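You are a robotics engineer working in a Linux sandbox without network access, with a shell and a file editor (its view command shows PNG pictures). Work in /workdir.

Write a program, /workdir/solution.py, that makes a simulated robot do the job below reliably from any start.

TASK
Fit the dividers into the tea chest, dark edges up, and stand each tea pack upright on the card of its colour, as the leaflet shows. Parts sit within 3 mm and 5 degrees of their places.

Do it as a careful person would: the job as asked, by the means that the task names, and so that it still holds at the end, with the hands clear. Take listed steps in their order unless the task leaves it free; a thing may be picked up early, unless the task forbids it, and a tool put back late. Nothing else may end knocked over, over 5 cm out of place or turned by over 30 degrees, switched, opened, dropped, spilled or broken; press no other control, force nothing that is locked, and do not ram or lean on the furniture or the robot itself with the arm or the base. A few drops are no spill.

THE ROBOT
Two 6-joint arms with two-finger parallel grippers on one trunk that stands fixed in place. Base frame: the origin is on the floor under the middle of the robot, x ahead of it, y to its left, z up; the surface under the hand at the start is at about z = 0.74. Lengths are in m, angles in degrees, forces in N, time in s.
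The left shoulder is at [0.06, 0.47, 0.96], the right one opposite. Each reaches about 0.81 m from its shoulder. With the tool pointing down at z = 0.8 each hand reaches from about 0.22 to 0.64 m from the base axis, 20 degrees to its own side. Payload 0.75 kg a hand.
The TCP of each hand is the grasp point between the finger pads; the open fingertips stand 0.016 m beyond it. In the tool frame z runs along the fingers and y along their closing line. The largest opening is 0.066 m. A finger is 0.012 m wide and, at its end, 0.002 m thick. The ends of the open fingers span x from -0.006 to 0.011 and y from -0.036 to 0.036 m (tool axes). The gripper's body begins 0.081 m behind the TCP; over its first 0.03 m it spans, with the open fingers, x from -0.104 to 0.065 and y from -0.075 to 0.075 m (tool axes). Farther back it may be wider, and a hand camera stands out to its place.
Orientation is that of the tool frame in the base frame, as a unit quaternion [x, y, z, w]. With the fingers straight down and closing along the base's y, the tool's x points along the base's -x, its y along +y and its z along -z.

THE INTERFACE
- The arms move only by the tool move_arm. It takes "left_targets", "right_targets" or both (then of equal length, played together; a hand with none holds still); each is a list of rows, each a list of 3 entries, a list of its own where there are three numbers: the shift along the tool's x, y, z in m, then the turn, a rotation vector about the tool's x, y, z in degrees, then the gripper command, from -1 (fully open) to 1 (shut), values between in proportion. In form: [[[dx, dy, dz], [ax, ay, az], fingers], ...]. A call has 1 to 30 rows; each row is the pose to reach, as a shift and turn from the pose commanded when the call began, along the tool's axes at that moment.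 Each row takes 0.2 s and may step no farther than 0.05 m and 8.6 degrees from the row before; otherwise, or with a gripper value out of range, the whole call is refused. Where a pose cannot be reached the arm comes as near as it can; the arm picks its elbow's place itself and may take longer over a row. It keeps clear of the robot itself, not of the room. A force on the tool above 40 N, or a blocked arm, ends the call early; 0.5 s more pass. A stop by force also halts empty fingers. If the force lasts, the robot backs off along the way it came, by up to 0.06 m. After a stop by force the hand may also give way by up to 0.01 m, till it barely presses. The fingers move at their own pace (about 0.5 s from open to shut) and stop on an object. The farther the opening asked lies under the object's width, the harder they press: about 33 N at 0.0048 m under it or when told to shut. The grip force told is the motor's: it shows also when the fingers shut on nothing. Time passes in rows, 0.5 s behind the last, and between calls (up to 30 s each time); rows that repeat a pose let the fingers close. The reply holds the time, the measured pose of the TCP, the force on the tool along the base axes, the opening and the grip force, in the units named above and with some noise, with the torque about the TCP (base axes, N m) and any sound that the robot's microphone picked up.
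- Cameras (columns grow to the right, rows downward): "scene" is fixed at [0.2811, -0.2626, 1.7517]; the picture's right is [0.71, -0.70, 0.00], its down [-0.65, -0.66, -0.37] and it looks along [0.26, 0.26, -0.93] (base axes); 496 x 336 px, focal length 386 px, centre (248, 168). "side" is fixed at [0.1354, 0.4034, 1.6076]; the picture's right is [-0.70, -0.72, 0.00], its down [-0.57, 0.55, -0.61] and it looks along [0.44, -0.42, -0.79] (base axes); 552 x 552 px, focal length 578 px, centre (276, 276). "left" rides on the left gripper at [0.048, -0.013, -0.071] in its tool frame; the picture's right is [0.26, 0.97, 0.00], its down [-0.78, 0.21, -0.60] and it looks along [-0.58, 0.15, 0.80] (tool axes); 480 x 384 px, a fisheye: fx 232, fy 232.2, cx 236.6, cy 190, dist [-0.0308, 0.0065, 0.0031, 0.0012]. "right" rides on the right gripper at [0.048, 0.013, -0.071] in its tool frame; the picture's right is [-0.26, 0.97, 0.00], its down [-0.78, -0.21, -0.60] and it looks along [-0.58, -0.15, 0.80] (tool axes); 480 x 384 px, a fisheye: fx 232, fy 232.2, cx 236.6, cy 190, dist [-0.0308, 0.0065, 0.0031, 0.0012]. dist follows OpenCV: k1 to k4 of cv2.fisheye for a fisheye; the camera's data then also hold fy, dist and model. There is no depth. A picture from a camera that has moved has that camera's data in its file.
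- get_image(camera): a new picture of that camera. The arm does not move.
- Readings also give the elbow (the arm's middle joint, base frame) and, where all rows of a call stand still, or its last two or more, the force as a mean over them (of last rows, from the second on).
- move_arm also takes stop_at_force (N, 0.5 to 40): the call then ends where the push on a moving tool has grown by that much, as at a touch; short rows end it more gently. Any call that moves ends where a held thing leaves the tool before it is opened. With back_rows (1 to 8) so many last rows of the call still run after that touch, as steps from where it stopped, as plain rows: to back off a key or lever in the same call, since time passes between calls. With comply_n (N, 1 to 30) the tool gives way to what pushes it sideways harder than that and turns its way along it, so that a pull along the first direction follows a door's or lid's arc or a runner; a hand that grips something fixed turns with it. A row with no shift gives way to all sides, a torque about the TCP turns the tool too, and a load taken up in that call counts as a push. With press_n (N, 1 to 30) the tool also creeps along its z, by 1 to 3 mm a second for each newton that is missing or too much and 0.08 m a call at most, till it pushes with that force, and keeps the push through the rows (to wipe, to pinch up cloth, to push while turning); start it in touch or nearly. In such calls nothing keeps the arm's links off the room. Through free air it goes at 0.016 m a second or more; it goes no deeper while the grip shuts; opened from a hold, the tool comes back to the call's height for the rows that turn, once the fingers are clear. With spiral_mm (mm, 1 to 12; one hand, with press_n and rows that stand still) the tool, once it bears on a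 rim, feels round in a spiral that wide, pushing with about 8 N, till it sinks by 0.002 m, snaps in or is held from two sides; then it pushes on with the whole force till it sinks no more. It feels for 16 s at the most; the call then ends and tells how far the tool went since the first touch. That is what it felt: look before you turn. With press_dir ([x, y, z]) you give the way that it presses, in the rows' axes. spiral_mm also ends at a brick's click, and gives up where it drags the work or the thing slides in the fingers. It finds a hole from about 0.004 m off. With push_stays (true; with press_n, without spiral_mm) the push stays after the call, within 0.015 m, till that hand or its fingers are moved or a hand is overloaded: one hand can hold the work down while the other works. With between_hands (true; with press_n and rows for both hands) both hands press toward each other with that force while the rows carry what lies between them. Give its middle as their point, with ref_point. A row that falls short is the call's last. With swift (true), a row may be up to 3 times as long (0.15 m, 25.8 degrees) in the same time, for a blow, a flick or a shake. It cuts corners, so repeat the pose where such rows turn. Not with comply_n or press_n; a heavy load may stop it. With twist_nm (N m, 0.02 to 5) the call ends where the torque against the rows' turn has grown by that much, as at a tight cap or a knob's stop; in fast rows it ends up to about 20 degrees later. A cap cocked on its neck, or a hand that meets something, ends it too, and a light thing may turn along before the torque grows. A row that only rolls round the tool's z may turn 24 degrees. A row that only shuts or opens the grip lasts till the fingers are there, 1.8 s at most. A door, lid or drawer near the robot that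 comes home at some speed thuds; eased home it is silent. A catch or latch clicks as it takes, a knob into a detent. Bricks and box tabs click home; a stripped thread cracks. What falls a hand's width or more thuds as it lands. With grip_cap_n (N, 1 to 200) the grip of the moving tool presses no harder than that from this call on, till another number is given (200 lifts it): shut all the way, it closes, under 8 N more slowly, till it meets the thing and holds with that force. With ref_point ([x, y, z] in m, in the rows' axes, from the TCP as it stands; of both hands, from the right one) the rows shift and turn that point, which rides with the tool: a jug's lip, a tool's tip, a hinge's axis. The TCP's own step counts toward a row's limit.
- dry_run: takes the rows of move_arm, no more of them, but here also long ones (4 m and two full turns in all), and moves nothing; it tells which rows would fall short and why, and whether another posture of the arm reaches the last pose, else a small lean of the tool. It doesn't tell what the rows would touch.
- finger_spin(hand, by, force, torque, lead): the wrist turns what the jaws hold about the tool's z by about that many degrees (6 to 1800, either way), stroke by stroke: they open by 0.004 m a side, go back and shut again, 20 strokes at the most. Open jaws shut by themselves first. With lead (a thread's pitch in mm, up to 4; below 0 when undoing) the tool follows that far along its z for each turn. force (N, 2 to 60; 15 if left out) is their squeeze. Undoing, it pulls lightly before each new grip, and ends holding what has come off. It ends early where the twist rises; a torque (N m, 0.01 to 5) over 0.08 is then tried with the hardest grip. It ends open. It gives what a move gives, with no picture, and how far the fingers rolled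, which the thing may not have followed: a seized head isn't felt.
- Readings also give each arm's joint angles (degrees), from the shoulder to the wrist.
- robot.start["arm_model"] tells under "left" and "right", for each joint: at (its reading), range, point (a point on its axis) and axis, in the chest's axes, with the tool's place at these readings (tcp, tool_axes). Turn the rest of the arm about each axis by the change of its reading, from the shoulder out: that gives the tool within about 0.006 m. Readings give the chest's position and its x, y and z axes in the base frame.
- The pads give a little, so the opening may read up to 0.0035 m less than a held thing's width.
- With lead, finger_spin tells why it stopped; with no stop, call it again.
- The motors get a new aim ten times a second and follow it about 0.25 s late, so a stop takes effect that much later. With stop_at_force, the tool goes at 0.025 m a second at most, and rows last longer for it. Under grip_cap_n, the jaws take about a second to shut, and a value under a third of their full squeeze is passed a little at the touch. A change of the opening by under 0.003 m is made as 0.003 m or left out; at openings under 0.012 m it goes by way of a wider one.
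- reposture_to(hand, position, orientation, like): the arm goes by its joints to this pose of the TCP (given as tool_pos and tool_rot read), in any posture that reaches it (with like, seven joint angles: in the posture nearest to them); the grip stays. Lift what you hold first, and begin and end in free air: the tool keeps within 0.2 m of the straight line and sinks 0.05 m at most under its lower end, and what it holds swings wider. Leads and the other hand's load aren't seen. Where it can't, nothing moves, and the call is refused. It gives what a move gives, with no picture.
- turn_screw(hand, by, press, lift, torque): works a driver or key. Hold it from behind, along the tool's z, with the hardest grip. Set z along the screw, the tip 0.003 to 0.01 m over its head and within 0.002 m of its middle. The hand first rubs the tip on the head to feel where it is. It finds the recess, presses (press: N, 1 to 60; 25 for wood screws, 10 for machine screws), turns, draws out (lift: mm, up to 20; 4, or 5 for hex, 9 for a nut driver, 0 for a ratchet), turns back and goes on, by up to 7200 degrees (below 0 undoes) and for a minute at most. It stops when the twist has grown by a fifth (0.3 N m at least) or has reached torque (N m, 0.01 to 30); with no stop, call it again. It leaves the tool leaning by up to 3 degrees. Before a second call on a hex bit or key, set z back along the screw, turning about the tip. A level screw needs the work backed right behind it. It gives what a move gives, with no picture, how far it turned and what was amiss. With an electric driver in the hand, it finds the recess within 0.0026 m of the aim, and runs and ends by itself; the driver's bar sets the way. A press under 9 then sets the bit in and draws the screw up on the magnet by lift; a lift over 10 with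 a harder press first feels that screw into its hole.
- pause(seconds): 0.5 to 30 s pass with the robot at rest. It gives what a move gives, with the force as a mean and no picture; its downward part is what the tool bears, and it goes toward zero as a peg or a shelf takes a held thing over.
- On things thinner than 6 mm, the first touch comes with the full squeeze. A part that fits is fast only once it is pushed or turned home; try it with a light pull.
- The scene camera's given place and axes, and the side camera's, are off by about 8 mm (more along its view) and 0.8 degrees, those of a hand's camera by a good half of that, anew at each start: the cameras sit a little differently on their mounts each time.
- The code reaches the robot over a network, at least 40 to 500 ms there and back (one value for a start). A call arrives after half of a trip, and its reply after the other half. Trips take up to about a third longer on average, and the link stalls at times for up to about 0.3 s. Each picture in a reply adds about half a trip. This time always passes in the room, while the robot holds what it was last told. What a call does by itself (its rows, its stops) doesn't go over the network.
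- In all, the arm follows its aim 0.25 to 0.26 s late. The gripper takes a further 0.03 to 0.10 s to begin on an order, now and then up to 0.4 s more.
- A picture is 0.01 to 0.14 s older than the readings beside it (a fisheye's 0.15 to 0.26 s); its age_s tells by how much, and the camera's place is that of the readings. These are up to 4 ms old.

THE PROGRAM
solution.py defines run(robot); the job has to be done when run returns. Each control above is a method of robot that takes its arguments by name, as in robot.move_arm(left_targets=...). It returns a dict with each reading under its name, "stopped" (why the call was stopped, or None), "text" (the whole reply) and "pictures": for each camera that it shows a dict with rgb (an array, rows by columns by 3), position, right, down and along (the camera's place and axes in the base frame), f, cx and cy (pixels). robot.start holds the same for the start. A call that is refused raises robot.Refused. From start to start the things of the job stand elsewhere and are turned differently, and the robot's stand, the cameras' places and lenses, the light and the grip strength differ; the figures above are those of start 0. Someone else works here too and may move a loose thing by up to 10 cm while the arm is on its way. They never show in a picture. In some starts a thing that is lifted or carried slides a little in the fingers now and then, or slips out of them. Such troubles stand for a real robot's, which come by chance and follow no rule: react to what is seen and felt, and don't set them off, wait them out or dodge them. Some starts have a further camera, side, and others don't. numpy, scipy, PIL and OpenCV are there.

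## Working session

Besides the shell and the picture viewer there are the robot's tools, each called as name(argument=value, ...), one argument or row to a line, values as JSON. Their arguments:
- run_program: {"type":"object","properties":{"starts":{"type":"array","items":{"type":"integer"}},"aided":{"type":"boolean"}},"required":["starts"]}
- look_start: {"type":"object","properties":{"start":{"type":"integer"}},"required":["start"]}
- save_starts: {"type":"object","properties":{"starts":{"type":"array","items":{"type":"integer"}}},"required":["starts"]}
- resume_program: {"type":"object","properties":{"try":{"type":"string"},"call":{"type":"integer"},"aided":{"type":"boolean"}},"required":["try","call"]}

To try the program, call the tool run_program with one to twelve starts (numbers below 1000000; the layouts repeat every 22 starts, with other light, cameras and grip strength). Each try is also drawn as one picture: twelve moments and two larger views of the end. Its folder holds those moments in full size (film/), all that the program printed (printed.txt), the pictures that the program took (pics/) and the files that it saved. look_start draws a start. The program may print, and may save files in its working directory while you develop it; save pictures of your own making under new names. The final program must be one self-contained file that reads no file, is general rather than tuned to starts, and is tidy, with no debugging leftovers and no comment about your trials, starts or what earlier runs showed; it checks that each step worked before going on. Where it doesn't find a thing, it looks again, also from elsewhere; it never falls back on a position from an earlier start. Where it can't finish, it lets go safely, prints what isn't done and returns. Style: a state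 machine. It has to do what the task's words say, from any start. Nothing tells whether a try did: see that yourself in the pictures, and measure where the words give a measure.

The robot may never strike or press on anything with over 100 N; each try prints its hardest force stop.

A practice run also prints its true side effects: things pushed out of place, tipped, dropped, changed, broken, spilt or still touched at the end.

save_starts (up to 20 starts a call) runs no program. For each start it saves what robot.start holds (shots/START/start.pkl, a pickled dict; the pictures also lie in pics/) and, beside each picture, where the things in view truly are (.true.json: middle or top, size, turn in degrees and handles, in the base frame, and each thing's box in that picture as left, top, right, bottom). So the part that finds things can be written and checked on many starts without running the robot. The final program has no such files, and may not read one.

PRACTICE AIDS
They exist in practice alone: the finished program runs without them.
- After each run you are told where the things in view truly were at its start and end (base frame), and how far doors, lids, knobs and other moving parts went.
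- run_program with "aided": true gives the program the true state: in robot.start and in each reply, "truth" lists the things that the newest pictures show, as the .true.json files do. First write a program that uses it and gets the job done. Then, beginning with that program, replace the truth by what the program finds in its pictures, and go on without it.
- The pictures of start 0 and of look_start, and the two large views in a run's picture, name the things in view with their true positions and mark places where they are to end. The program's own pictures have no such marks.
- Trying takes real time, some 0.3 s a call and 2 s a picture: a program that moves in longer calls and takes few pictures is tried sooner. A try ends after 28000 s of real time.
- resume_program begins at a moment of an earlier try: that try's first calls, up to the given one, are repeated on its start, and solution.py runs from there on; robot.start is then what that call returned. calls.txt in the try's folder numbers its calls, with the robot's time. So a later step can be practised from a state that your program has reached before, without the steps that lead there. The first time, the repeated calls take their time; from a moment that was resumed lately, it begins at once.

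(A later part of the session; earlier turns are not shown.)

```bash
cd /workdir && cat src/90_job.py src/40_arm.py
```

```text
# ---------------------------------------------------------------- the job

def clearance(chest, tray):
    """The gap (mm) between the chest and a tray at these poses."""
    border = carry(inverse(tray) @ chest, patch(CHEST_X + 1, CHEST_Y + 1, 0, 2))[:, :2] / MM
    beyond = abs(border) - (TRAY_X - 20, TRAY_Y - 20)
    return (np.linalg.norm(np.maximum(beyond, 0), axis=1) + np.minimum(beyond.max(1), 0)).min() - 20


class Job:
    """The state machine: each state does one step, checks it, and returns the next state."""

    TRIES = 4

    def __init__(self, robot):
        self.robot, self.world = robot, World()
        self.left, self.right = Arm(robot, "left"), Arm(robot, "right")
        self.arm, self.part, self.rim = None, None, None
        self.homes, self.failures, self.adjustments = {}, Counter(), Counter()
        self.agenda = [self.survey, self.bring_tray, self.bring_chest, self.fit_long_divider, self.fit_short_dividers,
                       self.return_tray, self.fit_packs, self.inspect, self.fit_packs, self.return_chest, self.finish]

    def run(self):
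        state = self.agenda[0]
        while state is not None:
            try:
                state = state()
            except (Setback, self.robot.Refused) as setback:
                print(f"{state.__name__}: {setback}")
                state = self.after_setback(state)

    def step_done(self):
        self.agenda.pop(0)
        self.part = None
        return self.agenda[0]

    def after_setback(self, state):
        self.failures[state, self.part] += 1
        if state in (self.give_up, self.finish):
            return self.report
        return self.back_off if self.failures[state, self.part] < self.TRIES else self.give_up

    def use(self, arm):
        if self.arm not in (arm, None):
            lift_clear(self.arm, CLEAR + 0.06, 30.0)
            self.arm.park()
        self.arm = arm
        return arm

    def view(self, frame, x, y, z, yaw, lean):
        """Look with the hand in use from this place near the frame; y and yaw count toward that arm's side."""
        arm = self.arm
        arm.opening = FULL_OPENING
        place = offset(x, arm.sign * y, z) @ turn("z", -arm.sign * yaw) @ leaning(lean)
        travel(arm, within_reach(arm, frame @ place))
        return arm.look()

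    # ------------------------------------------------------------ getting ready

    def survey(self):
        """Find things roughly; each new attempt looks with another camera."""
        if self.arm is None:
            self.left.park()
            self.right.park()
        self.use(None)
        cameras = [camera for camera in ("scene", "side", "right") if camera in self.robot.start["pictures"]]
        camera = cameras[self.failures[self.survey, None] % len(cameras)]
        if camera == "right":
            self.use(self.right)
            view = self.view(shift(np.mean(BENCH[:2]), 0, TABLE), -100, 80, 380, 10, 0)
        else:
            view = View(self.robot.get_image(camera=camera)["pictures"][camera])
        self.world.survey(view)
        return self.calibrate

    def calibrate(self):
        """Measure both arms against the chest, read its cards, and look at each tray from above."""
        world, views, sightings, overviews = self.world, [], [], []
        rough = world.chest.frame
        for arm, things in (self.right, [*world.packs, world.tea_tray]), (self.left, [world.holder, world.divider_tray]):
            travel(self.use(arm), shift(0.33, arm.sign * 0.25, 0.92) @ turn("z", -arm.sign * 60) @ DOWN)
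            arm.find_mount()
            for place in (-160, 20, 120, 0, 5), (-150, 180, 150, 55, 0), (-70, 70, 220, 40, 15), (-20, 120, 140, 90, 10):
                view = self.view(world.chest.standing(), *place)
                world.locate(view, world.chest, rough=True)
                sightings.append((arm, arm.angles, inverse(arm.frame) @ world.chest.frame))
                views.append((view, world.chest.frame))
            overviews.append((arm, self.view(things[-1].standing(), -40, 0, 240, 0, 0), arm.angles - arm.bias, things))
        world.read_cards(views)
        world.chest.frame = find_biases((self.left, self.right), sightings)
        for arm, view, angles, things in overviews:
            view.place = arm.linkage.forward(angles + arm.bias)[0] @ arm.mount
            for thing in things:
                thing.frame = shift(*(world.chest.frame - rough)[:2, 3]) @ thing.frame
            for thing in things:
                with suppress(Setback):
                    world.locate(view, thing)
        return self.step_done()

    def slide(self, thing, hold, width, goal):
        grasp(self.world, self.arm, thing, hold, width, width + 21, 200, (75, 28))
        drag(self.world, self.arm, thing, goal)
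        if gap(thing.standing(), goal)[0] > 0.03:
            raise Setback(f"the {thing.name} did not slide all the way")

    def bring_tray(self):
        """Draw the dividers' tray closer if the long divider is out of reach."""
        world, holder, long = self.world, self.world.holder, self.world.dividers[0]
        tool = offset(z=70) @ long.frame @ long.hold(5)
        pull = (within_reach(self.left, tool) - tool)[:2, 3]
        world.divider_tray.frame, holder.frame = world.divider_tray.standing(), holder.standing()
        world.divider_tray.ride(holder)
        if pull.any():
            self.rim = (world.divider_tray.local @ offset(2 - TRAY_X, 0, TRAY_FLOOR + 1)
                        @ turn("y", -8) @ turn("z", -90) @ leaning(0))
            self.homes.setdefault(holder, holder.standing())
            self.use(self.left)
            self.slide(holder, self.rim, 4.0, shift(*(pull + 0.02 * unit(pull))) @ holder.standing())
        return self.step_done()

    def bring_chest(self):
        """Draw the chest to where both hands reach all of it."""
        world, chest = self.world, self.world.chest

        def merit(frame):
            slack = min(self.left.linkage.slack(frame @ offset(-PITCH / 2, -PITCH, 40) @ leaning(20)),
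                        self.right.linkage.slack(frame @ offset(ROW, 1.5 * PITCH, 140) @ leaning(25)))
            return slack + min(0, *(clearance(frame, tray.frame) - 15 for tray in (world.tea_tray, world.divider_tray)))

        self.homes.setdefault(chest, chest.standing())
        goal = max((shift(WORK_X, y, TABLE) @ turn("z", 3) for y in np.arange(-0.08, 0.08, 0.005)), key=merit)
        arm = self.use(self.left if chest.frame[1, 3] > 0 else self.right)
        wall = (offset((WALL + LINING) / 2 - CHEST_X, arm.sign * 13, CHEST_TOP - 18)
                @ turn("y", -8) @ turn("z", -90 * arm.sign))
        hold = max((wall @ leaning(lean) for lean in (5, 15, 25, 35)),
                   key=lambda hold: ease(arm, chest.frame @ hold, goal @ hold))
        self.slide(chest, hold, WALL + LINING, goal)
        return self.step_done()

    # ------------------------------------------------------------ the parts

    def next_of(self, parts):
        """Go on with the next of these parts; one that lies away from the chest waits till its neighbours are gone."""
        def waits(part):
            return part.lying() and gap(part.frame, self.world.chest.frame)[0] > 0.17

        self.part = min((part for part in parts if not part.checked), key=waits, default=None)
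        if self.part is None:
            return self.step_done()
        if self.part.carrier is self.world.chest:
            return self.check_part
        return self.pick_fallen if self.part.lying() else self.pick_part

    def fit_long_divider(self):
        return self.next_of(self.world.dividers[:1])

    def fit_short_dividers(self):
        return self.next_of(self.world.dividers[1:])

    def fit_packs(self):
        return self.next_of(self.world.packs)

    def pick_part(self):
        pick(self.world, self.use(self.left if self.part in self.world.dividers else self.right), self.part)
        return self.fit_part

    def pick_fallen(self):
        if self.part in self.world.packs:
            raise Setback(f"the {self.part.name} lies on its side")
        pick_flat(self.world, self.use(self.left), self.part, self.failures[self.pick_fallen, self.part])
        return self.change_hands

    def change_hands(self):
        hand_over(self.world, self.left, self.right, self.part)
        self.arm = self.right
        return self.fit_part

    def fit_part(self):
        fitting = (DividerFitting if self.part in self.world.dividers else PackFitting)(self.world, self.arm, self.part)
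        fitting.run()
        fitting.let_go()
        return self.check_part

    def check_part(self):
        part, arm = self.part, self.arm
        arm.opening = FULL_OPENING
        hover(self.world, arm, part, easiest_hold(arm, part, part.frame), 55)
        if part.error() > (part.TOLERANCE if self.adjustments[part] < 3 else 3.0):
            return self.adjust_part
        part.checked = True
        if part in self.world.dividers:
            part.local = part.seat
        return self.agenda[0]

    def adjust_part(self):
        """Take a part that is in the chest by its top, and centre it or push it home."""
        world, arm, part = self.world, self.arm, self.part
        self.adjustments[part] += 1
        if self.adjustments[part] > 6:
            raise Setback(f"the {part.name} stays {part.error():.1f} mm off")
        fitting = (DividerFitting if part in world.dividers else PackFitting)(world, arm, part)
        fitting.take_again()
        fitting.finish()
        fitting.let_go()
        return self.check_part

    def inspect(self):
        """Have the packs checked once more, as one may have been nudged while its neighbour went in."""
        for pack in self.world.packs:
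            pack.checked = False
        return self.step_done()

    # ------------------------------------------------------------ setbacks

    def holding(self):
        return self.part is not None and self.part.carrier is self.arm and self.arm.width > self.part.WIDTH - 5

    def back_off(self):
        """Get the hand clear, and pick the job up where it stands."""
        arm, part = self.arm, self.part
        if arm is None:
            return self.agenda[0]
        arm.relax()
        if self.holding():
            lift_clear(arm, TABLE + (part.size[2] + 85) * MM)
            return self.change_hands if arm.width > part.WIDTH + 30 else self.fit_part
        if part is not None and part.carrier is arm:
            part.ride(None)
        arm.grip(max(arm.opening, arm.width + 8))
        lift_clear(arm)
        return self.agenda[0] if part is None else self.seek_part

    def seek_part(self):
        """Look for the part from three sides; each new attempt looks from higher up and farther around."""
        attempt = self.failures[self.seek_part, self.part]
        spot = shift(*self.part.frame[:2, 3], TABLE + 0.04 * attempt)
        views = [self.view(spot, *place) for place in ((40, 0, 190, 20, -5), (-70, -50, 180, 0, 10), (-10, 100, 180, 70, 5))]
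        self.world.seek(views, self.part, 0.1 + 0.06 * attempt)
        return self.agenda[0]

    def give_up(self):
        """Put down what is held and go on to tidying up."""
        arm, held, self.part = self.arm, self.holding() and self.part, None
        self.agenda = [step for step in self.agenda[1:] if step in (self.return_tray, self.return_chest, self.finish)]
        if held:
            beside = self.world.chest.standing() @ offset(15 - CHEST_X, arm.sign * 2 * CHEST_Y) @ turn("z", -90 * arm.sign)
            with suppress(Setback):
                put_down(arm, held, held.origin if ease(arm, held.origin @ inverse(held.local)) > 0 else beside)
        if arm is not None:
            arm.grip(max(arm.opening, arm.width + 8))
            lift_clear(arm)
        return self.agenda[0]

    # ------------------------------------------------------------ tidying up

    def return_tray(self):
        holder = self.world.holder
        if holder in self.homes:
            self.use(self.left)
            self.slide(holder, self.rim, 4.0, self.homes[holder])
            del self.homes[holder]
        return self.step_done()

    def return_chest(self):
        chest = self.world.chest
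        for _ in range(3 if chest in self.homes else 0):
            home = self.homes[chest]
            self.use(self.left if home[1, 3] > -0.01 else self.right)
            self.world.locate(self.view(chest.standing(), -CHEST_X - 20, 0, 140, 0, 15), chest)
            if gap(chest.standing(), home)[0] < 0.025:
                del self.homes[chest]
                break
            push(self.arm, chest, home)
        return self.step_done()

    def finish(self):
        self.use(None)
        return self.report

    def report(self):
        for part in self.world.dividers + self.world.packs:
            if not part.checked:
                print(f"Not done: the {part.name} is not in its place.")
        for thing in self.homes:
            print(f"Not done: the {thing.name} is not back where it stood.")


def run(robot):
    Job(robot).run()


# ---------------------------------------------------------------- the arms

FULL_OPENING = 66.0
FINGERTIPS = offset(3.5, 0, 16)
FINGER_WAIST = np.array([12.0, 0.0, -2.0]) * MM
DOWN = turn("y", 180)
JOINTS = [0, 1, 3, 4, 5, 6]


class Setback(Exception):
    """A step did not work out; the state machine decides how to go on."""


def leaning(degrees):
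    """The tool with its fingertips at the origin, pointing down, its wrist tipped toward the camera's side (-x)."""
    return turn("y", -degrees) @ DOWN @ inverse(FINGERTIPS)


class Linkage:
    """Forward and inverse kinematics of one arm."""

    TIGHTEST_ELBOW, STRAIGHTEST_WRIST = 155.0, 11.0

    def __init__(self, start, side):
        model, base = start["arm_model"][side], np.array(start["chest position"])
        self.zero = np.array(model["at"])[JOINTS]
        self.limits = np.array(model["range"], float)[JOINTS]
        self.limits[2, 1], self.limits[4, 0] = self.TIGHTEST_ELBOW, self.STRAIGHTEST_WRIST
        self.points = np.array(model["point"])[JOINTS] + base
        self.axes = unit(np.array(model["axis"])[JOINTS])
        self.tool = pose(orthonormal(model["tool_axes"]), model["tcp"] + base)
        self.shoulder, self.wrist = self.points[1], carry(inverse(self.tool), self.points[4])
        self.span = np.linalg.norm(self.points[[1, 4]] - self.points[2], axis=1).sum()

    def forward(self, angles):
        frame, points, axes = np.eye(4), [], []
        rotations = Rotation.from_rotvec(self.axes * (angles - self.zero)[:, None], degrees=True).as_matrix()
        for point, axis, rotation in zip(self.points, self.axes, rotations):
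            points.append(carry(frame, point))
            axes.append(frame[:3, :3] @ axis)
            frame = frame @ pose(rotation, point - rotation @ point)
        frame = frame @ self.tool
        return frame, np.radians(np.hstack([np.cross(axes, frame[:3, 3] - points), axes])).T

    def solve(self, target, angles):
        for _ in range(25):
            frame, jacobian = self.forward(angles)
            error = np.r_[target[:3, 3] - frame[:3, 3], to_vector(target @ inverse(frame))[3:]]
            if abs(error).max() < 1e-6:
                break
            step = np.linalg.solve(jacobian.T @ jacobian + 1e-9 * np.eye(6), jacobian.T @ error)
            angles = angles + step * min(1.0, 25.0 / abs(step).max())
        return angles

    def slack(self, target):
        """The degrees that the joints have to spare at a pose; below zero it is out of reach."""
        spare = 250 * (0.99 - np.linalg.norm(carry(target, self.wrist) - self.shoulder) / self.span)
        if spare < 0:
            return spare - 20
        angles = self.solve(target, self.zero)
        return min(spare, *(angles - self.limits[:, 0]), *(self.limits[:, 1] - angles))


class Arm:
    """One arm with its gripper and camera; frame is the pose of its tool.

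    The joints read off by a bias, which is found from pictures. Each joint also trails its command
    by a lag that depends on the way it last turned; the lags are learnt from the readings.
    """

    BIAS = 1.2, 0.4, 0.5, 2.5, 2.5, 2.5
    LEAST_TURN = np.array([0.03, 0.05, 0.08, 0.1, 0.12, 0.15])
    LEARNING = [0.45, 0.45, 0.45, 0.15, 0.15, 0.3], [0, 0.3, 0.3, 0.1, 0.1, 0]

    def __init__(self, robot, side):
        self.robot, self.side = robot, side
        self.sign = 1 if side == "left" else -1
        self.linkage = Linkage(robot.start, side)
        self.bias = np.zeros(6)
        self.lag = np.array([[0.2, 1.7, 0.9, 0.07, 0.03, 0.2], [-0.25, 0.25, 0.15, -0.07, -0.03, -0.2]])
        self.note(robot.start)
        self.command, self.opening = self.frame, FULL_OPENING
        self.told_mount = inverse(self.frame) @ View.told_place(robot.start["pictures"][side])
        self.mount, self.balance = self.told_mount, None

    def read(self, reading, angles):
        self.angles = self.linkage.solve(reading, angles) + self.bias
        self.frame = self.linkage.forward(self.angles)[0]

    def note(self, reply):
        rotation = Rotation.from_quat(reply[f"{self.side}_tool_rot"]).as_matrix()
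        self.read(pose(rotation, reply[f"{self.side}_tool_pos"]), np.array(reply[f"{self.side}_joint angles"])[JOINTS])
        self.width = reply[f"{self.side}_width"] / MM
        self.pressing = np.linalg.norm(reply[f"{self.side}_ft_force"]) > 15

    def send(self, commands, **options):
        fingers = float(np.clip(1 - 2 * self.opening / FULL_OPENING, -1, 1))
        for first in range(0, len(commands), 30):
            batch = commands[first:first + 30]
            steps = [to_vector(inverse(self.command) @ command) for command in batch]
            rows = [[step[:3].tolist(), np.degrees(step[3:]).tolist(), fingers] for step in steps]
            reply = self.robot.move_arm(**{f"{self.side}_targets": rows}, **options)
            self.note(reply)
            self.command = batch[-1]
            if reply["stopped"] or "out of reach" in reply["text"]:
                self.command = self.linkage.forward(self.angles - self.bias)[0]
                if not reply["stopped"]:
                    self.swing(self.linkage.forward(self.angles - self.bias - self.lag.mean(0))[0])
                raise Setback(f"the {self.side} arm stopped: {reply['stopped'] or 'out of reach'}")

    def move(self, *targets, pace=30.0, free=True):
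        """Go through the targets in straight lines, at pace mm a row; free means that nothing is touched."""
        commands, start, angles, way = [self.command], self.frame, self.angles, np.zeros(6)
        for target in targets:
            if target is not self.frame and self.linkage.slack(target) < 0:
                raise Setback(f"the {self.side} arm does not reach {target[:3, 3].round(2)}")
            distance, angle = gap(start, target)
            count = int(max(distance / MM / pace, angle / min(7.0, pace / 3))) + 1
            for share in np.arange(1, count + 1) / count:
                following = self.linkage.solve(blend(start, target, share), angles)
                way = np.sign(following - angles) * (abs(following - angles) * count > self.LEAST_TURN)
                angles = following
                lag = self.lag.mean(0) + way * (self.lag[1] - self.lag[0]) / 2
                last, command = commands[-1], self.linkage.forward(angles - self.bias - lag)[0]
                parts = int(max(np.divide(gap(last, command), (0.048, 8.3)))) + 1
                commands += [blend(last, command, part / parts) for part in range(1, parts + 1)]
            start = target
        self.send(commands[1:] + commands[-1:])
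        if free and not self.pressing:
            error = np.clip(self.angles - angles, -1, 1) * abs(way)
            self.lag += error * np.where(way * np.array([[-1], [1]]) > 0, *self.LEARNING)

    def miss(self, target, point=(0, 0, 0)):
        """How far (mm) a point of the tool frame is from where the target has it; height counts less."""
        return np.linalg.norm((carry(self.frame, point) - carry(target, point)) * (1, 1, 0.5)) / MM

    def settle(self, target, tolerance=1.0, point=(0, 0, 0), pace=10.0, tries=4):
        for _ in range(tries):
            if self.miss(target, point) > tolerance:
                self.move(target, pace=pace)
            if self.pressing:
                return self.relax()

    def rise(self, millimetres, pace=15.0):
        self.move(offset(z=millimetres) @ self.frame, pace=pace)

    def relax(self):
        """Stop pushing."""
        self.move(self.frame, free=False)

    def grip(self, opening, force=None):
        self.opening = opening
        self.send([self.command] * 2, **({"grip_cap_n": force} if force else {}))

    def swing(self, target):
        """Go to the target by the joints, which also makes the commanded pose known."""
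        like = np.zeros(7)
        like[JOINTS] = self.linkage.solve(target, self.angles)
        self.note(self.robot.reposture_to(hand=self.side, position=target[:3, 3].tolist(), like=like.tolist(),
                                          orientation=Rotation.from_matrix(target[:3, :3]).as_quat().tolist()))
        self.command = target

    def park(self):
        self.swing(shift(0.22, self.sign * 0.62, 1.0) @ DOWN)

    def picture(self):
        return self.robot.get_image(camera=self.side)["pictures"][self.side]

    def look(self):
        picture = self.picture()
        self.read(View.told_place(picture) @ inverse(self.told_mount), self.angles)
        view = View(picture, self.frame @ self.mount, self.balance)
        self.balance = view.balance
        for sign in (-1, 1):
            for part in FINGER_PARTS:
                view.cover(np.add(part, (0, self.width / 2, 0)) * (MM, sign * MM, MM), self.frame)
        return view

    def find_mount(self):
        """Find how the camera sits on the hand from the outline of the fingers."""
        frame, covariance, quality = np.eye(4), doubt((4, 4, 8), 0.45, self.told_mount), []
        for opening in (FULL_OPENING, 35.0):
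            self.grip(opening)
            view = View(self.picture(), self.told_mount, np.ones(3))
            fit = Fit(view, lambda eye: finger_shape(self.width), frame, covariance)
            frame, covariance = fit.frame, fit.covariance
            quality.append(fit.quality)
        if min(quality) < 0.6:
            raise Setback(f"the {self.side} fingers are not to be seen")
        self.mount = inverse(frame) @ self.told_mount

    def correct(self, bias):
        self.bias, self.angles = self.bias + bias, self.angles + bias
        self.frame = self.linkage.forward(self.angles)[0]


def find_biases(arms, sightings):
    """Correct the arms by sightings (arm, angles, pose in the tool frame) of one thing; returns the thing's pose."""
    def thing(values):
        return shift(*values[12:14], TABLE) @ turn("z", values[14])

    def errors(values):
        biases = dict(zip(arms, values[:12].reshape(2, 6)))
        misses = [to_vector(seen @ inverse(thing(values)) @ arm.linkage.forward(angles + biases[arm])[0])
                  for arm, angles, seen in sightings]
        return np.r_[np.ravel(misses / np.repeat([0.7 * MM, np.radians(0.15)], 3)), values[:12] / np.tile(Arm.BIAS, 2)]

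    result = least_squares(errors, np.r_[np.zeros(12), np.mean(BENCH[:2]), 0, 0])
    if abs(result.fun).max() > 10:
        raise Setback("the views of the chest do not agree")
    for arm, bias in zip(arms, result.x[:12].reshape(2, 6)):
        arm.correct(bias)
    return thing(result.x)
```

```bash
cd /workdir && cat src/50_world.py src/30_parts.py
```

```text
# ---------------------------------------------------------------- what is where

class Thing:
    """A thing and its pose. It moves along with its carrier: a hand, a tray, the holder or the chest."""

    def __init__(self, name, shape, layers=None, level=0.0):
        self.name, self.shape, self.layers = name, shape, layers
        self.level = TABLE + level * MM
        self.solid = shape(None)
        self.carrier, self.local, self.astray = None, None, False

    @property
    def frame(self):
        return self.local if self.carrier is None else self.carrier.frame @ self.local

    @frame.setter
    def frame(self, frame):
        self.local = frame if self.carrier is None else inverse(self.carrier.frame) @ frame

    def ride(self, carrier):
        frame = self.frame
        self.carrier = carrier
        self.frame = frame

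    def standing(self):
        return shift(*self.frame[:2, 3], self.level) @ turn("z", heading(self.frame))


class Part(Thing):
    """A thing that goes into the chest; seat is its place there, origin where it was picked up."""

    def __init__(self, name, shape, colour, size, seat=None):
        super().__init__(name, shape, box_layers(colour, size), TRAY_FLOOR)
        self.colour, self.size, self.middle = colour, size, offset(z=size[2] / 2)
        self.seat, self.origin, self.checked = seat, None, False

    def lying(self):
        return self.frame[2, 2] < 0.75

    def error(self):
        """How far (mm) its middle is from its place in the chest; 5 degrees count as 3 mm."""
        distance, angle = gap(self.local @ self.middle, self.seat @ self.middle)
        return max(distance / MM, 0.6 * angle)


class Divider(Part):
    WIDTH, OPENING, RELEASE, FORCE, DEPTH, LIFT, TOLERANCE = THICKNESS, 30.0, 18.0, 200, 24.0, 72.0, 2.6
    LEANS, PLAY = (5, 10, 15, 20, 25), ((1.5, 1.5, 1), (2, 0.3, 1))
    ATTITUDES = np.eye(4), turn("x", 90), turn("x", -90)

    def __init__(self, name, length, seat):
        size = np.array([length, THICKNESS, DIVIDER_TOP])
        super().__init__(f"{name} divider", lambda eye: divider_shape(length, eye), "wood", size, seat)
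        self.length = length

    def hold(self, lean, depth=DEPTH):
        return offset(-PITCH / 2, 0, DIVIDER_TOP - depth) @ leaning(lean)

    def flat_holds(self):
        """The ways to take it across its height while it lies on a face."""
        face = self.middle @ turn("x", -90 * np.sign(self.frame[2, 1]))
        for x, lean, end, spin in product((PITCH / 2, self.length / 2 - 9), (0, 25), (-1, 1), (0, 180)):
            yield face @ offset(end * x, 0, -2.5) @ turn("y", end * lean) @ turn("z", spin) @ leaning(0)


class Pack(Part):
    WIDTH, OPENING, RELEASE, FORCE, DEPTH, LIFT, TOLERANCE = PACK[1], 54.0, 39.0, 10, 25.0, 110.0, 2.0
    LEANS, PLAY = range(10, 46, 4), ((2, 2, 0.3), (0.3, 0.3, 2))
    ATTITUDES = np.eye(4), turn("x", 90), turn("y", 90)

    def __init__(self, colour):
        super().__init__(f"{colour} pack", lambda eye: pack_shape(colour, eye), colour, PACK)

    def hold(self, lean, depth=DEPTH):
        return offset(0.5 * depth * np.tan(np.radians(lean)), 0, PACK[2] - depth) @ leaning(lean)


def corners(half_x, half_y, height):
    return np.array([(x, y, z) for z in (0, height) for x in (-half_x, half_x) for y in (-half_y, half_y)]) * MM


class World:
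    """The things of the job, and the ways to find them in pictures."""

    def __init__(self):
        self.chest = Thing("chest", chest_shape, chest_layers())
        self.holder = Thing("divider holder", holder_shape, holder_layers(), TRAY_FLOOR)
        self.divider_tray = Thing("divider tray", tray_shape, tray_layers())
        self.tea_tray = Thing("tea tray", tray_shape, tray_layers())
        self.dividers = [Divider("long", LONG, offset(z=FLOOR) @ turn("z", -90))] + [
            Divider(name, SHORT, offset(0, y, FLOOR)) for name, y in (("middle", 0), ("right", -PITCH), ("left", PITCH))]
        self.packs = [Pack(colour) for colour in COLOURS]
        self.random = np.random.default_rng(0)

    def things(self):
        return [self.chest, self.holder, self.divider_tray, self.tea_tray, *self.dividers, *self.packs]

    def surroundings(self, thing, frame):
        """The solid of the other things near a frame, measured from that frame."""
        shape = Shape()
        for other in self.things():
            if thing not in (other, other.carrier) and gap(frame, other.frame)[0] < 0.25:
                shape.add(other.solid, inverse(frame) @ other.frame, edges=False)
        return shape

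    def room(self, thing, tool, opening):
        """The gap (mm) between a hand that takes the thing and everything else."""
        points = hand_points(opening)
        return min(np.min(self.surroundings(thing, tool).distance(points)), carry(tool, points)[:, 2].min() - TABLE) / MM

    def survey(self, view):
        """Find everything roughly in a picture of the whole bench."""
        def find(thing, area, least, step):
            frame, score = search(view, thing.layers, thing.level, area, range(-90, 90, step))
            if score > least:
                thing.frame = frame
            elif thing.frame is None:
                raise Setback(f"the {thing.name} was not found")

        find(self.chest, BENCH, 0.45, 3)
        view.cover(corners(CHEST_X, CHEST_Y, CHEST_TOP), self.chest.frame)
        find(self.holder, BENCH, 0.35, 3)
        find(self.divider_tray, around(self.holder.frame[:2, 3], 0.07), 0.0, 3)
        view.cover(corners(HOLDER_X, LONG / 2, HOLDER_FLOOR + DIVIDER_TOP), self.holder.frame)
        for pack in self.packs:
            find(pack, BENCH, 0.25, 10)
        find(self.tea_tray, around(np.median([pack.frame[:2, 3] for pack in self.packs], axis=0), 0.1), -1.0, 3)
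        for divider, x in zip(self.dividers, HOLDER_SLOTS[::-1]):
            divider.carrier, divider.local = self.holder, offset(x, 0, HOLDER_FLOOR) @ turn("z", -90)

    def fit(self, view, thing, frame, covariance, loaded=True):
        """Fit a thing's outline; with loaded, the edges of the parts that it carries count too."""
        def outline(eye):
            shape = thing.shape(eye).add(self.surroundings(thing, frame), np.eye(4))
            for part in self.dividers + self.packs:
                if part.carrier is thing:
                    seen = part.shape(carry(inverse(part.local), eye)) if part in self.packs else part.solid
                    shape.add(seen, part.local, loaded)
            return shape

        return Fit(view, outline, frame, covariance)

    def fit_widely(self, view, thing, frame, covariance, starts):
        """The best of several fits that start from poses scattered by the covariance."""
        steps = self.random.multivariate_normal(np.zeros(6), covariance, starts)
        fits = (self.fit(view, thing, frame @ from_vector(step), covariance / 4) for step in steps)
        return max(fits, key=lambda fit: fit.quality)

    def locate(self, view, thing, rough=False):
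        """Find a standing thing near its last place or, failing that, anywhere within 12 cm of it."""
        def guesses():
            yield start
            headings = heading(start) + np.arange(-90, 90, 6)
            found, score = search(view, thing.layers, thing.level, around(start[:2, 3], 0.12), headings)
            if score > 0.2:
                yield found
            if thing in (self.chest, self.holder):
                yield from [best.frame @ offset(*step) for step in ((0, PITCH), (0, -PITCH), (PITCH, 0), (-PITCH, 0))]

        wide = doubt(12, 3) if rough else doubt((10, 10, 2), (0.6, 0.6, 8 if thing in self.packs else 3))
        start = thing.frame if rough else thing.standing()
        best = self.fit(view, thing, start, doubt(8, 1) if rough else doubt(2, (0.5, 0.5, 1)))
        for guess in guesses():
            if best.quality > 0.75:
                break
            fit = self.fit(view, thing, guess, wide)
            best = fit if fit.quality > best.quality + 0.02 else best
        if best.quality < (0.7 if rough else 0.5):
            raise Setback(f"the {thing.name} is not to be seen")
        thing.frame = best.frame

    def follow_chest(self, view):
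        """Keep track of the chest while a held part hides most of it."""
        covariance = doubt((1, 1, 0.6), (0.15, 0.15, 0.4), offset(z=LINING_TOP))
        fit = self.fit(view, self.chest, self.chest.frame, covariance, loaded=False)
        if fit.found > 0.62 * fit.count:
            self.chest.frame = fit.frame
        elif fit.count > 50:
            self.locate(view, self.chest)

    def find(self, view, thing):
        """Find a thing again: standing free, in the chest, in the holder, or astray."""
        if thing.carrier is None and not thing.astray:
            return self.locate(view, thing)
        if thing.carrier is self.chest:
            self.follow_chest(view)
        if thing.carrier is self.holder:
            self.locate(view, self.holder)
        seated = thing.carrier in (self.chest, self.holder)
        fit = self.fit(view, thing, thing.frame, doubt(*thing.PLAY) if seated else doubt(2, 1.5, thing.middle))
        if not seated and fit.quality < 0.6:
            fit = self.fit_widely(view, thing, thing.frame, doubt(4, 3, thing.middle), 12)
        if fit.quality < 0.5:
            raise Setback(f"the {thing.name} is not where it was")
        thing.frame = fit.frame

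    def landings(self, view, part, reach):
        """The poses in which a part may have come down near its last place, judged by its colour."""
        view, area = deepcopy(view), around(part.frame[:2, 3], reach)
        if part in self.dividers:
            for thing in {self.holder, *self.dividers} - {part}:
                for frame, low, high in thing.solid.boxes:
                    view.cover(list(product(*zip(low, high))), thing.frame @ frame, 1)
        for attitude, level in product(part.ATTITUDES, (TRAY_FLOOR, TRAY_FLOOR + HOLDER_TOP, CHEST_TOP)):
            size = abs(attitude[:3, :3]) @ part.size
            found, score = search(view, box_layers(part.colour, size), TABLE + level * MM, area, range(-90, 90, 6))
            if score > 0.1:
                yield found @ offset(z=size[2] / 2) @ attitude @ inverse(part.middle)

    def seek(self, views, part, reach):
        """Find a lost part: the pose on which the views agree best, and where no other part is."""
        def agreement(frame, covariance=doubt(0.7, 0.5)):
            if self.surroundings(part, frame @ part.middle @ offset(15)).distance(np.zeros(3)) < 0.2 * part.WIDTH * MM:
                return 0.0
            return np.mean([self.fit(view, part, frame, covariance).quality for view in views])

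        def refined(frame):
            covariance = doubt(5, (10, 3, 3), part.middle)
            for view in views:
                fit = self.fit(view, part, frame, covariance)
                frame, covariance = fit.frame, 4 * fit.covariance + doubt(1, 1)
            return agreement(frame), frame

        seat = self.chest.frame @ part.seat
        guesses = [part.frame, part.origin, seat, *self.landings(views[0], part, reach)]
        found = [refined(guess) for guess in guesses if guess is not None]
        for view, rank in product(2 * views, (0, 1, 2)):
            found.sort(key=lambda entry: -entry[0])
            quality, best = found[0]
            if quality < 0.8:
                found.append(refined(self.fit_widely(view, part, found[rank][1], doubt(12, 10, part.middle), 10).frame))
        self.dev = quality  # DEV
        if agreement(seat, doubt(*part.PLAY)) > max(0.55, quality - 0.08):
            part.carrier, part.local = self.chest, part.seat
        elif quality > 0.62:
            part.carrier, part.local, part.astray = None, best, True
        else:
            raise Setback(f"the {part.name} was not found")

    def locate_held(self, view, part):
        """Find how a part sits between the fingers, where it can slide and swing."""
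        swing = np.degrees(np.arctan2(-part.local[2, 0], part.local[0, 0]))
        part.local = shift(part.local[0, 3], 0, part.local[2, 3]) @ turn("y", swing)
        tips = inverse(part.local) @ FINGERTIPS
        best = self.fit(view, part, part.frame, doubt((0.7, 0.3, 0.7), (0.4, 0.7, 0.4), tips))
        if best.quality < 0.85:
            slid = max((self.fit(view, part, part.frame @ offset(x, 0, z), doubt((2.5, 0.4, 4), (0.5, 5, 0.5), tips))
                        for x, z in product((-5, 0, 5), (0, -6, -12))), key=lambda fit: fit.quality)
            best = slid if slid.quality > best.quality + 0.08 else best
        if best.quality < 0.35:
            raise Setback(f"the {part.name} is not to be seen in the hand")
        part.frame = best.frame

    def read_cards(self, views):
        """Give each pack the compartment whose card has its colour; views are (view, pose of the chest)."""
        scores = np.zeros((len(COMPARTMENTS), len(self.packs)))
        for row, compartment in enumerate(COMPARTMENTS):
            card = Shape().add(self.chest.solid, np.eye(4), edges=False)
            card.points, colours = patch(CARD_X - 4, CARD_Y - 4, FLOOR, at=compartment), []
            for view, frame in views:
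                pixels = view.pixels(card.points, frame)[None]
                shown = card.visible(carry(inverse(frame), view.place[:3, 3])) & (view.sample(view.free, pixels)[0] > 0)
                colours.extend(view.sample(view.rgb, pixels)[0, shown])
            if not colours:
                raise Setback("a card is not to be seen")
            scores[row] = [likeness([colours], pack.colour).mean() for pack in self.packs]
        self.packs = [self.packs[index] for index in linear_sum_assignment(-scores)[1]]
        for pack, compartment in zip(self.packs, COMPARTMENTS):
            pack.seat = offset(*compartment, FLOOR)


# ---------------------------------------------------------------- the parts (mm)

CHEST_X, CHEST_Y, CHEST_TOP = 86.0, 104.0, 59.2
WALL, LINING, LINING_TOP, FLOOR, FEET = 8.0, 3.8, 57.2, 11.0, 5.0
SLOT, PITCH, ROW = 9.4, 48.0, 39.0
CARD_X, CARD_Y = 28.2, 16.2
LONG, SHORT, THICKNESS, DIVIDER_TOP, NOTCH = 191.0, 155.0, 8.0, 46.0, 9.0
PACK = np.array([64.5, 34.5, 82.0])
HOLDER_X, HOLDER_Y, HOLDER_FLOOR, HOLDER_TOP, RAIL = 109.7, 59.8, 6.0, 17.8, 11.6
HOLDER_SLOTS = (-90.0, -30.0, 30.0, 90.0)
TRAY_X, TRAY_Y, TRAY_FLOOR, TRAY_TOP = 167.5, 135.0, 4.0, 12.0
COMPARTMENTS = [(x, k * PITCH) for x in (ROW, -ROW) for k in (1.5, 0.5, -0.5, -1.5)]
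COLOURS = [*HUES, "white", "black"]

FINGER_PARTS = (
    [(8.3, 0, 16), (-1.5, 0, 15), (8.3, 1.5, 16), (17, 4, -27), (17, 20.5, -27), (-17, 4, -27), (-17, 20.5, -27)],
    [(17, 4, -27), (-17, 4, -27), (19, 36, -30), (-18, 36, -30), (23, 42, -42), (-23, 42, -42),
     (25, 34, -62), (-30, 34, -62), (25, 6, -62), (-30, 6, -62)])


def hand_points(opening):
    """Points on the outside of the fingers and of the gripper's body, in the tool frame."""
    finger = [(x, y, 16 - up) for up in range(0, 43, 6)
              for x in (8.3 + 0.2 * up, 3.5, -1.2 - 0.37 * up) for y in (0, 1.4 + 0.44 * up)] + FINGER_PARTS[1]
    finger = np.add(finger, (0, opening / 2, 0))
    body = list(product(np.linspace(-104, 65, 7), np.linspace(-75, 75, 7), [-81]))
    return np.vstack([finger, finger * (1, -1, 1), body, *product((35, 65), (-30, 0, 30), [-64])]) * MM


def finger_shape(opening):
    shape = Shape()
    for sign in (-1, 1):
        def corner(x, y, z):
            return x, sign * (opening / 2 + y), z
        shape.line(corner(7.0, -0.05, 14.8), corner(-0.7, -0.1, 14.7), (0, sign, -1), "finger", 1.5)
        shape.line(corner(-1.19, -0.1, 14.72), corner(-22.68, 5.96, -44.0), (0.2, sign, 0), "finger", 3.0)
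        shape.line(corner(8.27, 1.34, 16.0), corner(16.67, 19.89, -26.0), (-1, 0, 0), "finger", 3.0)
    return shape


def chest_shape(eye=None):
    shape = Shape()
    shape.box((-CHEST_X, -CHEST_Y, FEET), (CHEST_X, CHEST_Y, FLOOR))
    for angle in (0, 90, 180, 270):
        deep, wide, slots = (CHEST_Y, CHEST_X, [0]) if angle % 180 else (CHEST_X, CHEST_Y, [-PITCH, 0, PITCH])
        side, face = Shape(), deep - WALL - LINING
        side.box((deep - WALL, -wide, FEET), (deep, wide, CHEST_TOP))
        contour = FEET if eye is not None and carry(turn("z", -angle), eye)[0] > deep * MM else CHEST_TOP
        side.line((deep, WALL - wide, contour), (deep, wide - WALL, contour), (-1, 0, 0), "dark")
        ends = [WALL + LINING - wide, *(y + s * SLOT / 2 for y in slots for s in (-1, 1)), wide - WALL - LINING]
        for start, end in zip(ends[::2], ends[1::2]):
            side.box((face, start, 0), (deep - WALL, end, LINING_TOP))
            side.rectangle(face, deep - WALL, start, end, LINING_TOP, "light", "xX")
        for y in slots:
            for sign in (-1, 1):
                edge = y + sign * SLOT / 2
                side.line((face, edge, FLOOR), (face, edge, LINING_TOP), (0, sign, 0), "light", 6.0)
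                side.line((face, edge, LINING_TOP), (deep - WALL, edge, LINING_TOP), (0, sign, 0), "light")
        shape.add(side, turn("z", angle))
    for x, y in COMPARTMENTS:
        shape.rectangle(x - CARD_X, x + CARD_X, y - CARD_Y, y + CARD_Y, FLOOR + 0.3, "card", spacing=6.0)
    return shape


def divider_shape(length, eye=None):
    """A divider standing dark edge up: the long one notched on top, a short one underneath."""
    shape, half, side = Shape(), length / 2, THICKNESS / 2
    notches = (-PITCH, 0, PITCH) if length == LONG else (0,)
    ends = [-half, *(x + s * NOTCH / 2 for x in notches for s in (-1, 1)), half]
    heights = (0, DIVIDER_TOP / 2) if length == LONG else (DIVIDER_TOP / 2, DIVIDER_TOP)
    shape.box((-half, -side, heights[0]), (half, side, heights[1]))
    for start, end in zip(ends[::2], ends[1::2]):
        shape.box((start, -side, 0), (end, side, DIVIDER_TOP))
        strip = start + 1, end - 1, 1 - side, side - 1, DIVIDER_TOP + 0.2, "strip"
        shape.rectangle(*strip, "yY", 2.5)
        shape.rectangle(*strip, "xX", 0.4)
    if eye is not None:
        near = np.copysign(side, eye[1])
        if abs(eye[1]) > (side + 4) * MM:
            shape.line((-half, near, 0), (half, near, 0), (0, 0, 1), "wood")
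            for sign in (-1, 1):
                y = -near if sign * eye[0] > half * MM else near
                shape.line((sign * half, y, 0), (sign * half, y, DIVIDER_TOP), (-sign, -np.sign(y), 0), "wood")
        if abs(eye[1]) > eye[2]:
            shape.line((-half, near, DIVIDER_TOP), (half, near, DIVIDER_TOP), (0, 0, -1), "wood")
            for x, sign in product(notches, (-1, 1)):
                shape.line(*((x + sign * NOTCH / 2, near, DIVIDER_TOP - z) for z in heights), (sign, 0, 0), "light", 1.5)
    return shape


def holder_shape(eye=None):
    shape = Shape()
    shape.box((-HOLDER_X, -HOLDER_Y, 0), (HOLDER_X, HOLDER_Y, HOLDER_FLOOR))
    shape.rectangle(-HOLDER_X, HOLDER_X, RAIL - HOLDER_Y, HOLDER_Y - RAIL, HOLDER_FLOOR, "light", "xX", 3.0)
    ends = [-HOLDER_X, *(x + s * RAIL / 2 for x in HOLDER_SLOTS for s in (-1, 1)), HOLDER_X]
    for sign in (-1, 1):
        for start, end in zip(ends[::2], ends[1::2]):
            inner, outer = sign * (HOLDER_Y - RAIL), sign * HOLDER_Y
            shape.box((start, inner, 0), (end, outer, HOLDER_TOP))
            shape.rectangle(start, end, inner, outer, HOLDER_TOP, "light", spacing=3.0)
    return shape


def tray_shape(eye=None):
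    shape = Shape()
    shape.box((-TRAY_X, -TRAY_Y, 0), (TRAY_X, TRAY_Y, TRAY_FLOOR))
    for sign in (-1, 1):
        shape.box((sign * TRAY_X, -TRAY_Y, 0), (sign * (TRAY_X - 4), TRAY_Y, TRAY_TOP - 1))
        shape.box((-TRAY_X, sign * TRAY_Y, 0), (TRAY_X, sign * (TRAY_Y - 4), TRAY_TOP - 1))
    shape.rectangle(-TRAY_X, TRAY_X, 25 - TRAY_Y, TRAY_Y - 25, TRAY_TOP - 1, "tray", "xX")
    shape.rectangle(25 - TRAY_X, TRAY_X - 25, -TRAY_Y, TRAY_Y, TRAY_TOP - 1, "tray", "yY")
    return shape


def pack_shape(colour, eye=None):
    shape = Shape()
    shape.box(PACK * (-0.5, -0.5, 0), PACK * (0.5, 0.5, 1), eye, colour, colour + " crease", 2.5)
    return shape


def patch(half_x, half_y, z, band=None, at=(0, 0)):
    """Points that fill a level rectangle, or only a band along its border."""
    points = grid((-half_x, half_x, -half_y, half_y), z, 2.0).reshape(-1, 3)
    if band:
        points = points[(abs(points[:, 0]) > half_x - band) | (abs(points[:, 1]) > half_y - band)]
    return (points + (*at, 0)) * MM


def chest_layers():
    return [("brown", 0.8, patch(CHEST_X, CHEST_Y, CHEST_TOP, 12)),
            ("brown", -0.8, patch(CHEST_X + 14, CHEST_Y + 14, CHEST_TOP, 12)),
            ("cool", 1.0, patch(CHEST_X - 16, CHEST_Y - 16, FLOOR)),
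            ("table", -0.5, patch(CHEST_X, CHEST_Y, FLOOR))]


def holder_layers():
    return [("wood", 0.5, patch(HOLDER_X, HOLDER_Y, HOLDER_TOP)),
            ("wood", 0.5, patch(HOLDER_X, HOLDER_Y, HOLDER_TOP, 12)),
            ("wood", -0.8, patch(HOLDER_X + 24, HOLDER_Y + 24, HOLDER_TOP, 20))]


def tray_layers():
    return [("table", -1.0, patch(TRAY_X, TRAY_Y, TRAY_TOP, 24)),
            ("brown", 0.5, patch(TRAY_X, TRAY_Y, TRAY_TOP, 24)),
            ("table", 0.5, patch(TRAY_X + 20, TRAY_Y + 20, TRAY_TOP, 18))]


def box_layers(colour, size):
    half_x, half_y, height = size * (0.5, 0.5, 1)
    body = 0.0 if colour == "white" else 0.3
    return [(colour, 1 - body, patch(half_x, half_y, height, 8)),
            (colour, body, patch(half_x, half_y, 0.3 * height)),
            (colour, -0.8, patch(half_x + 10, half_y + 10, height, 8))]
```

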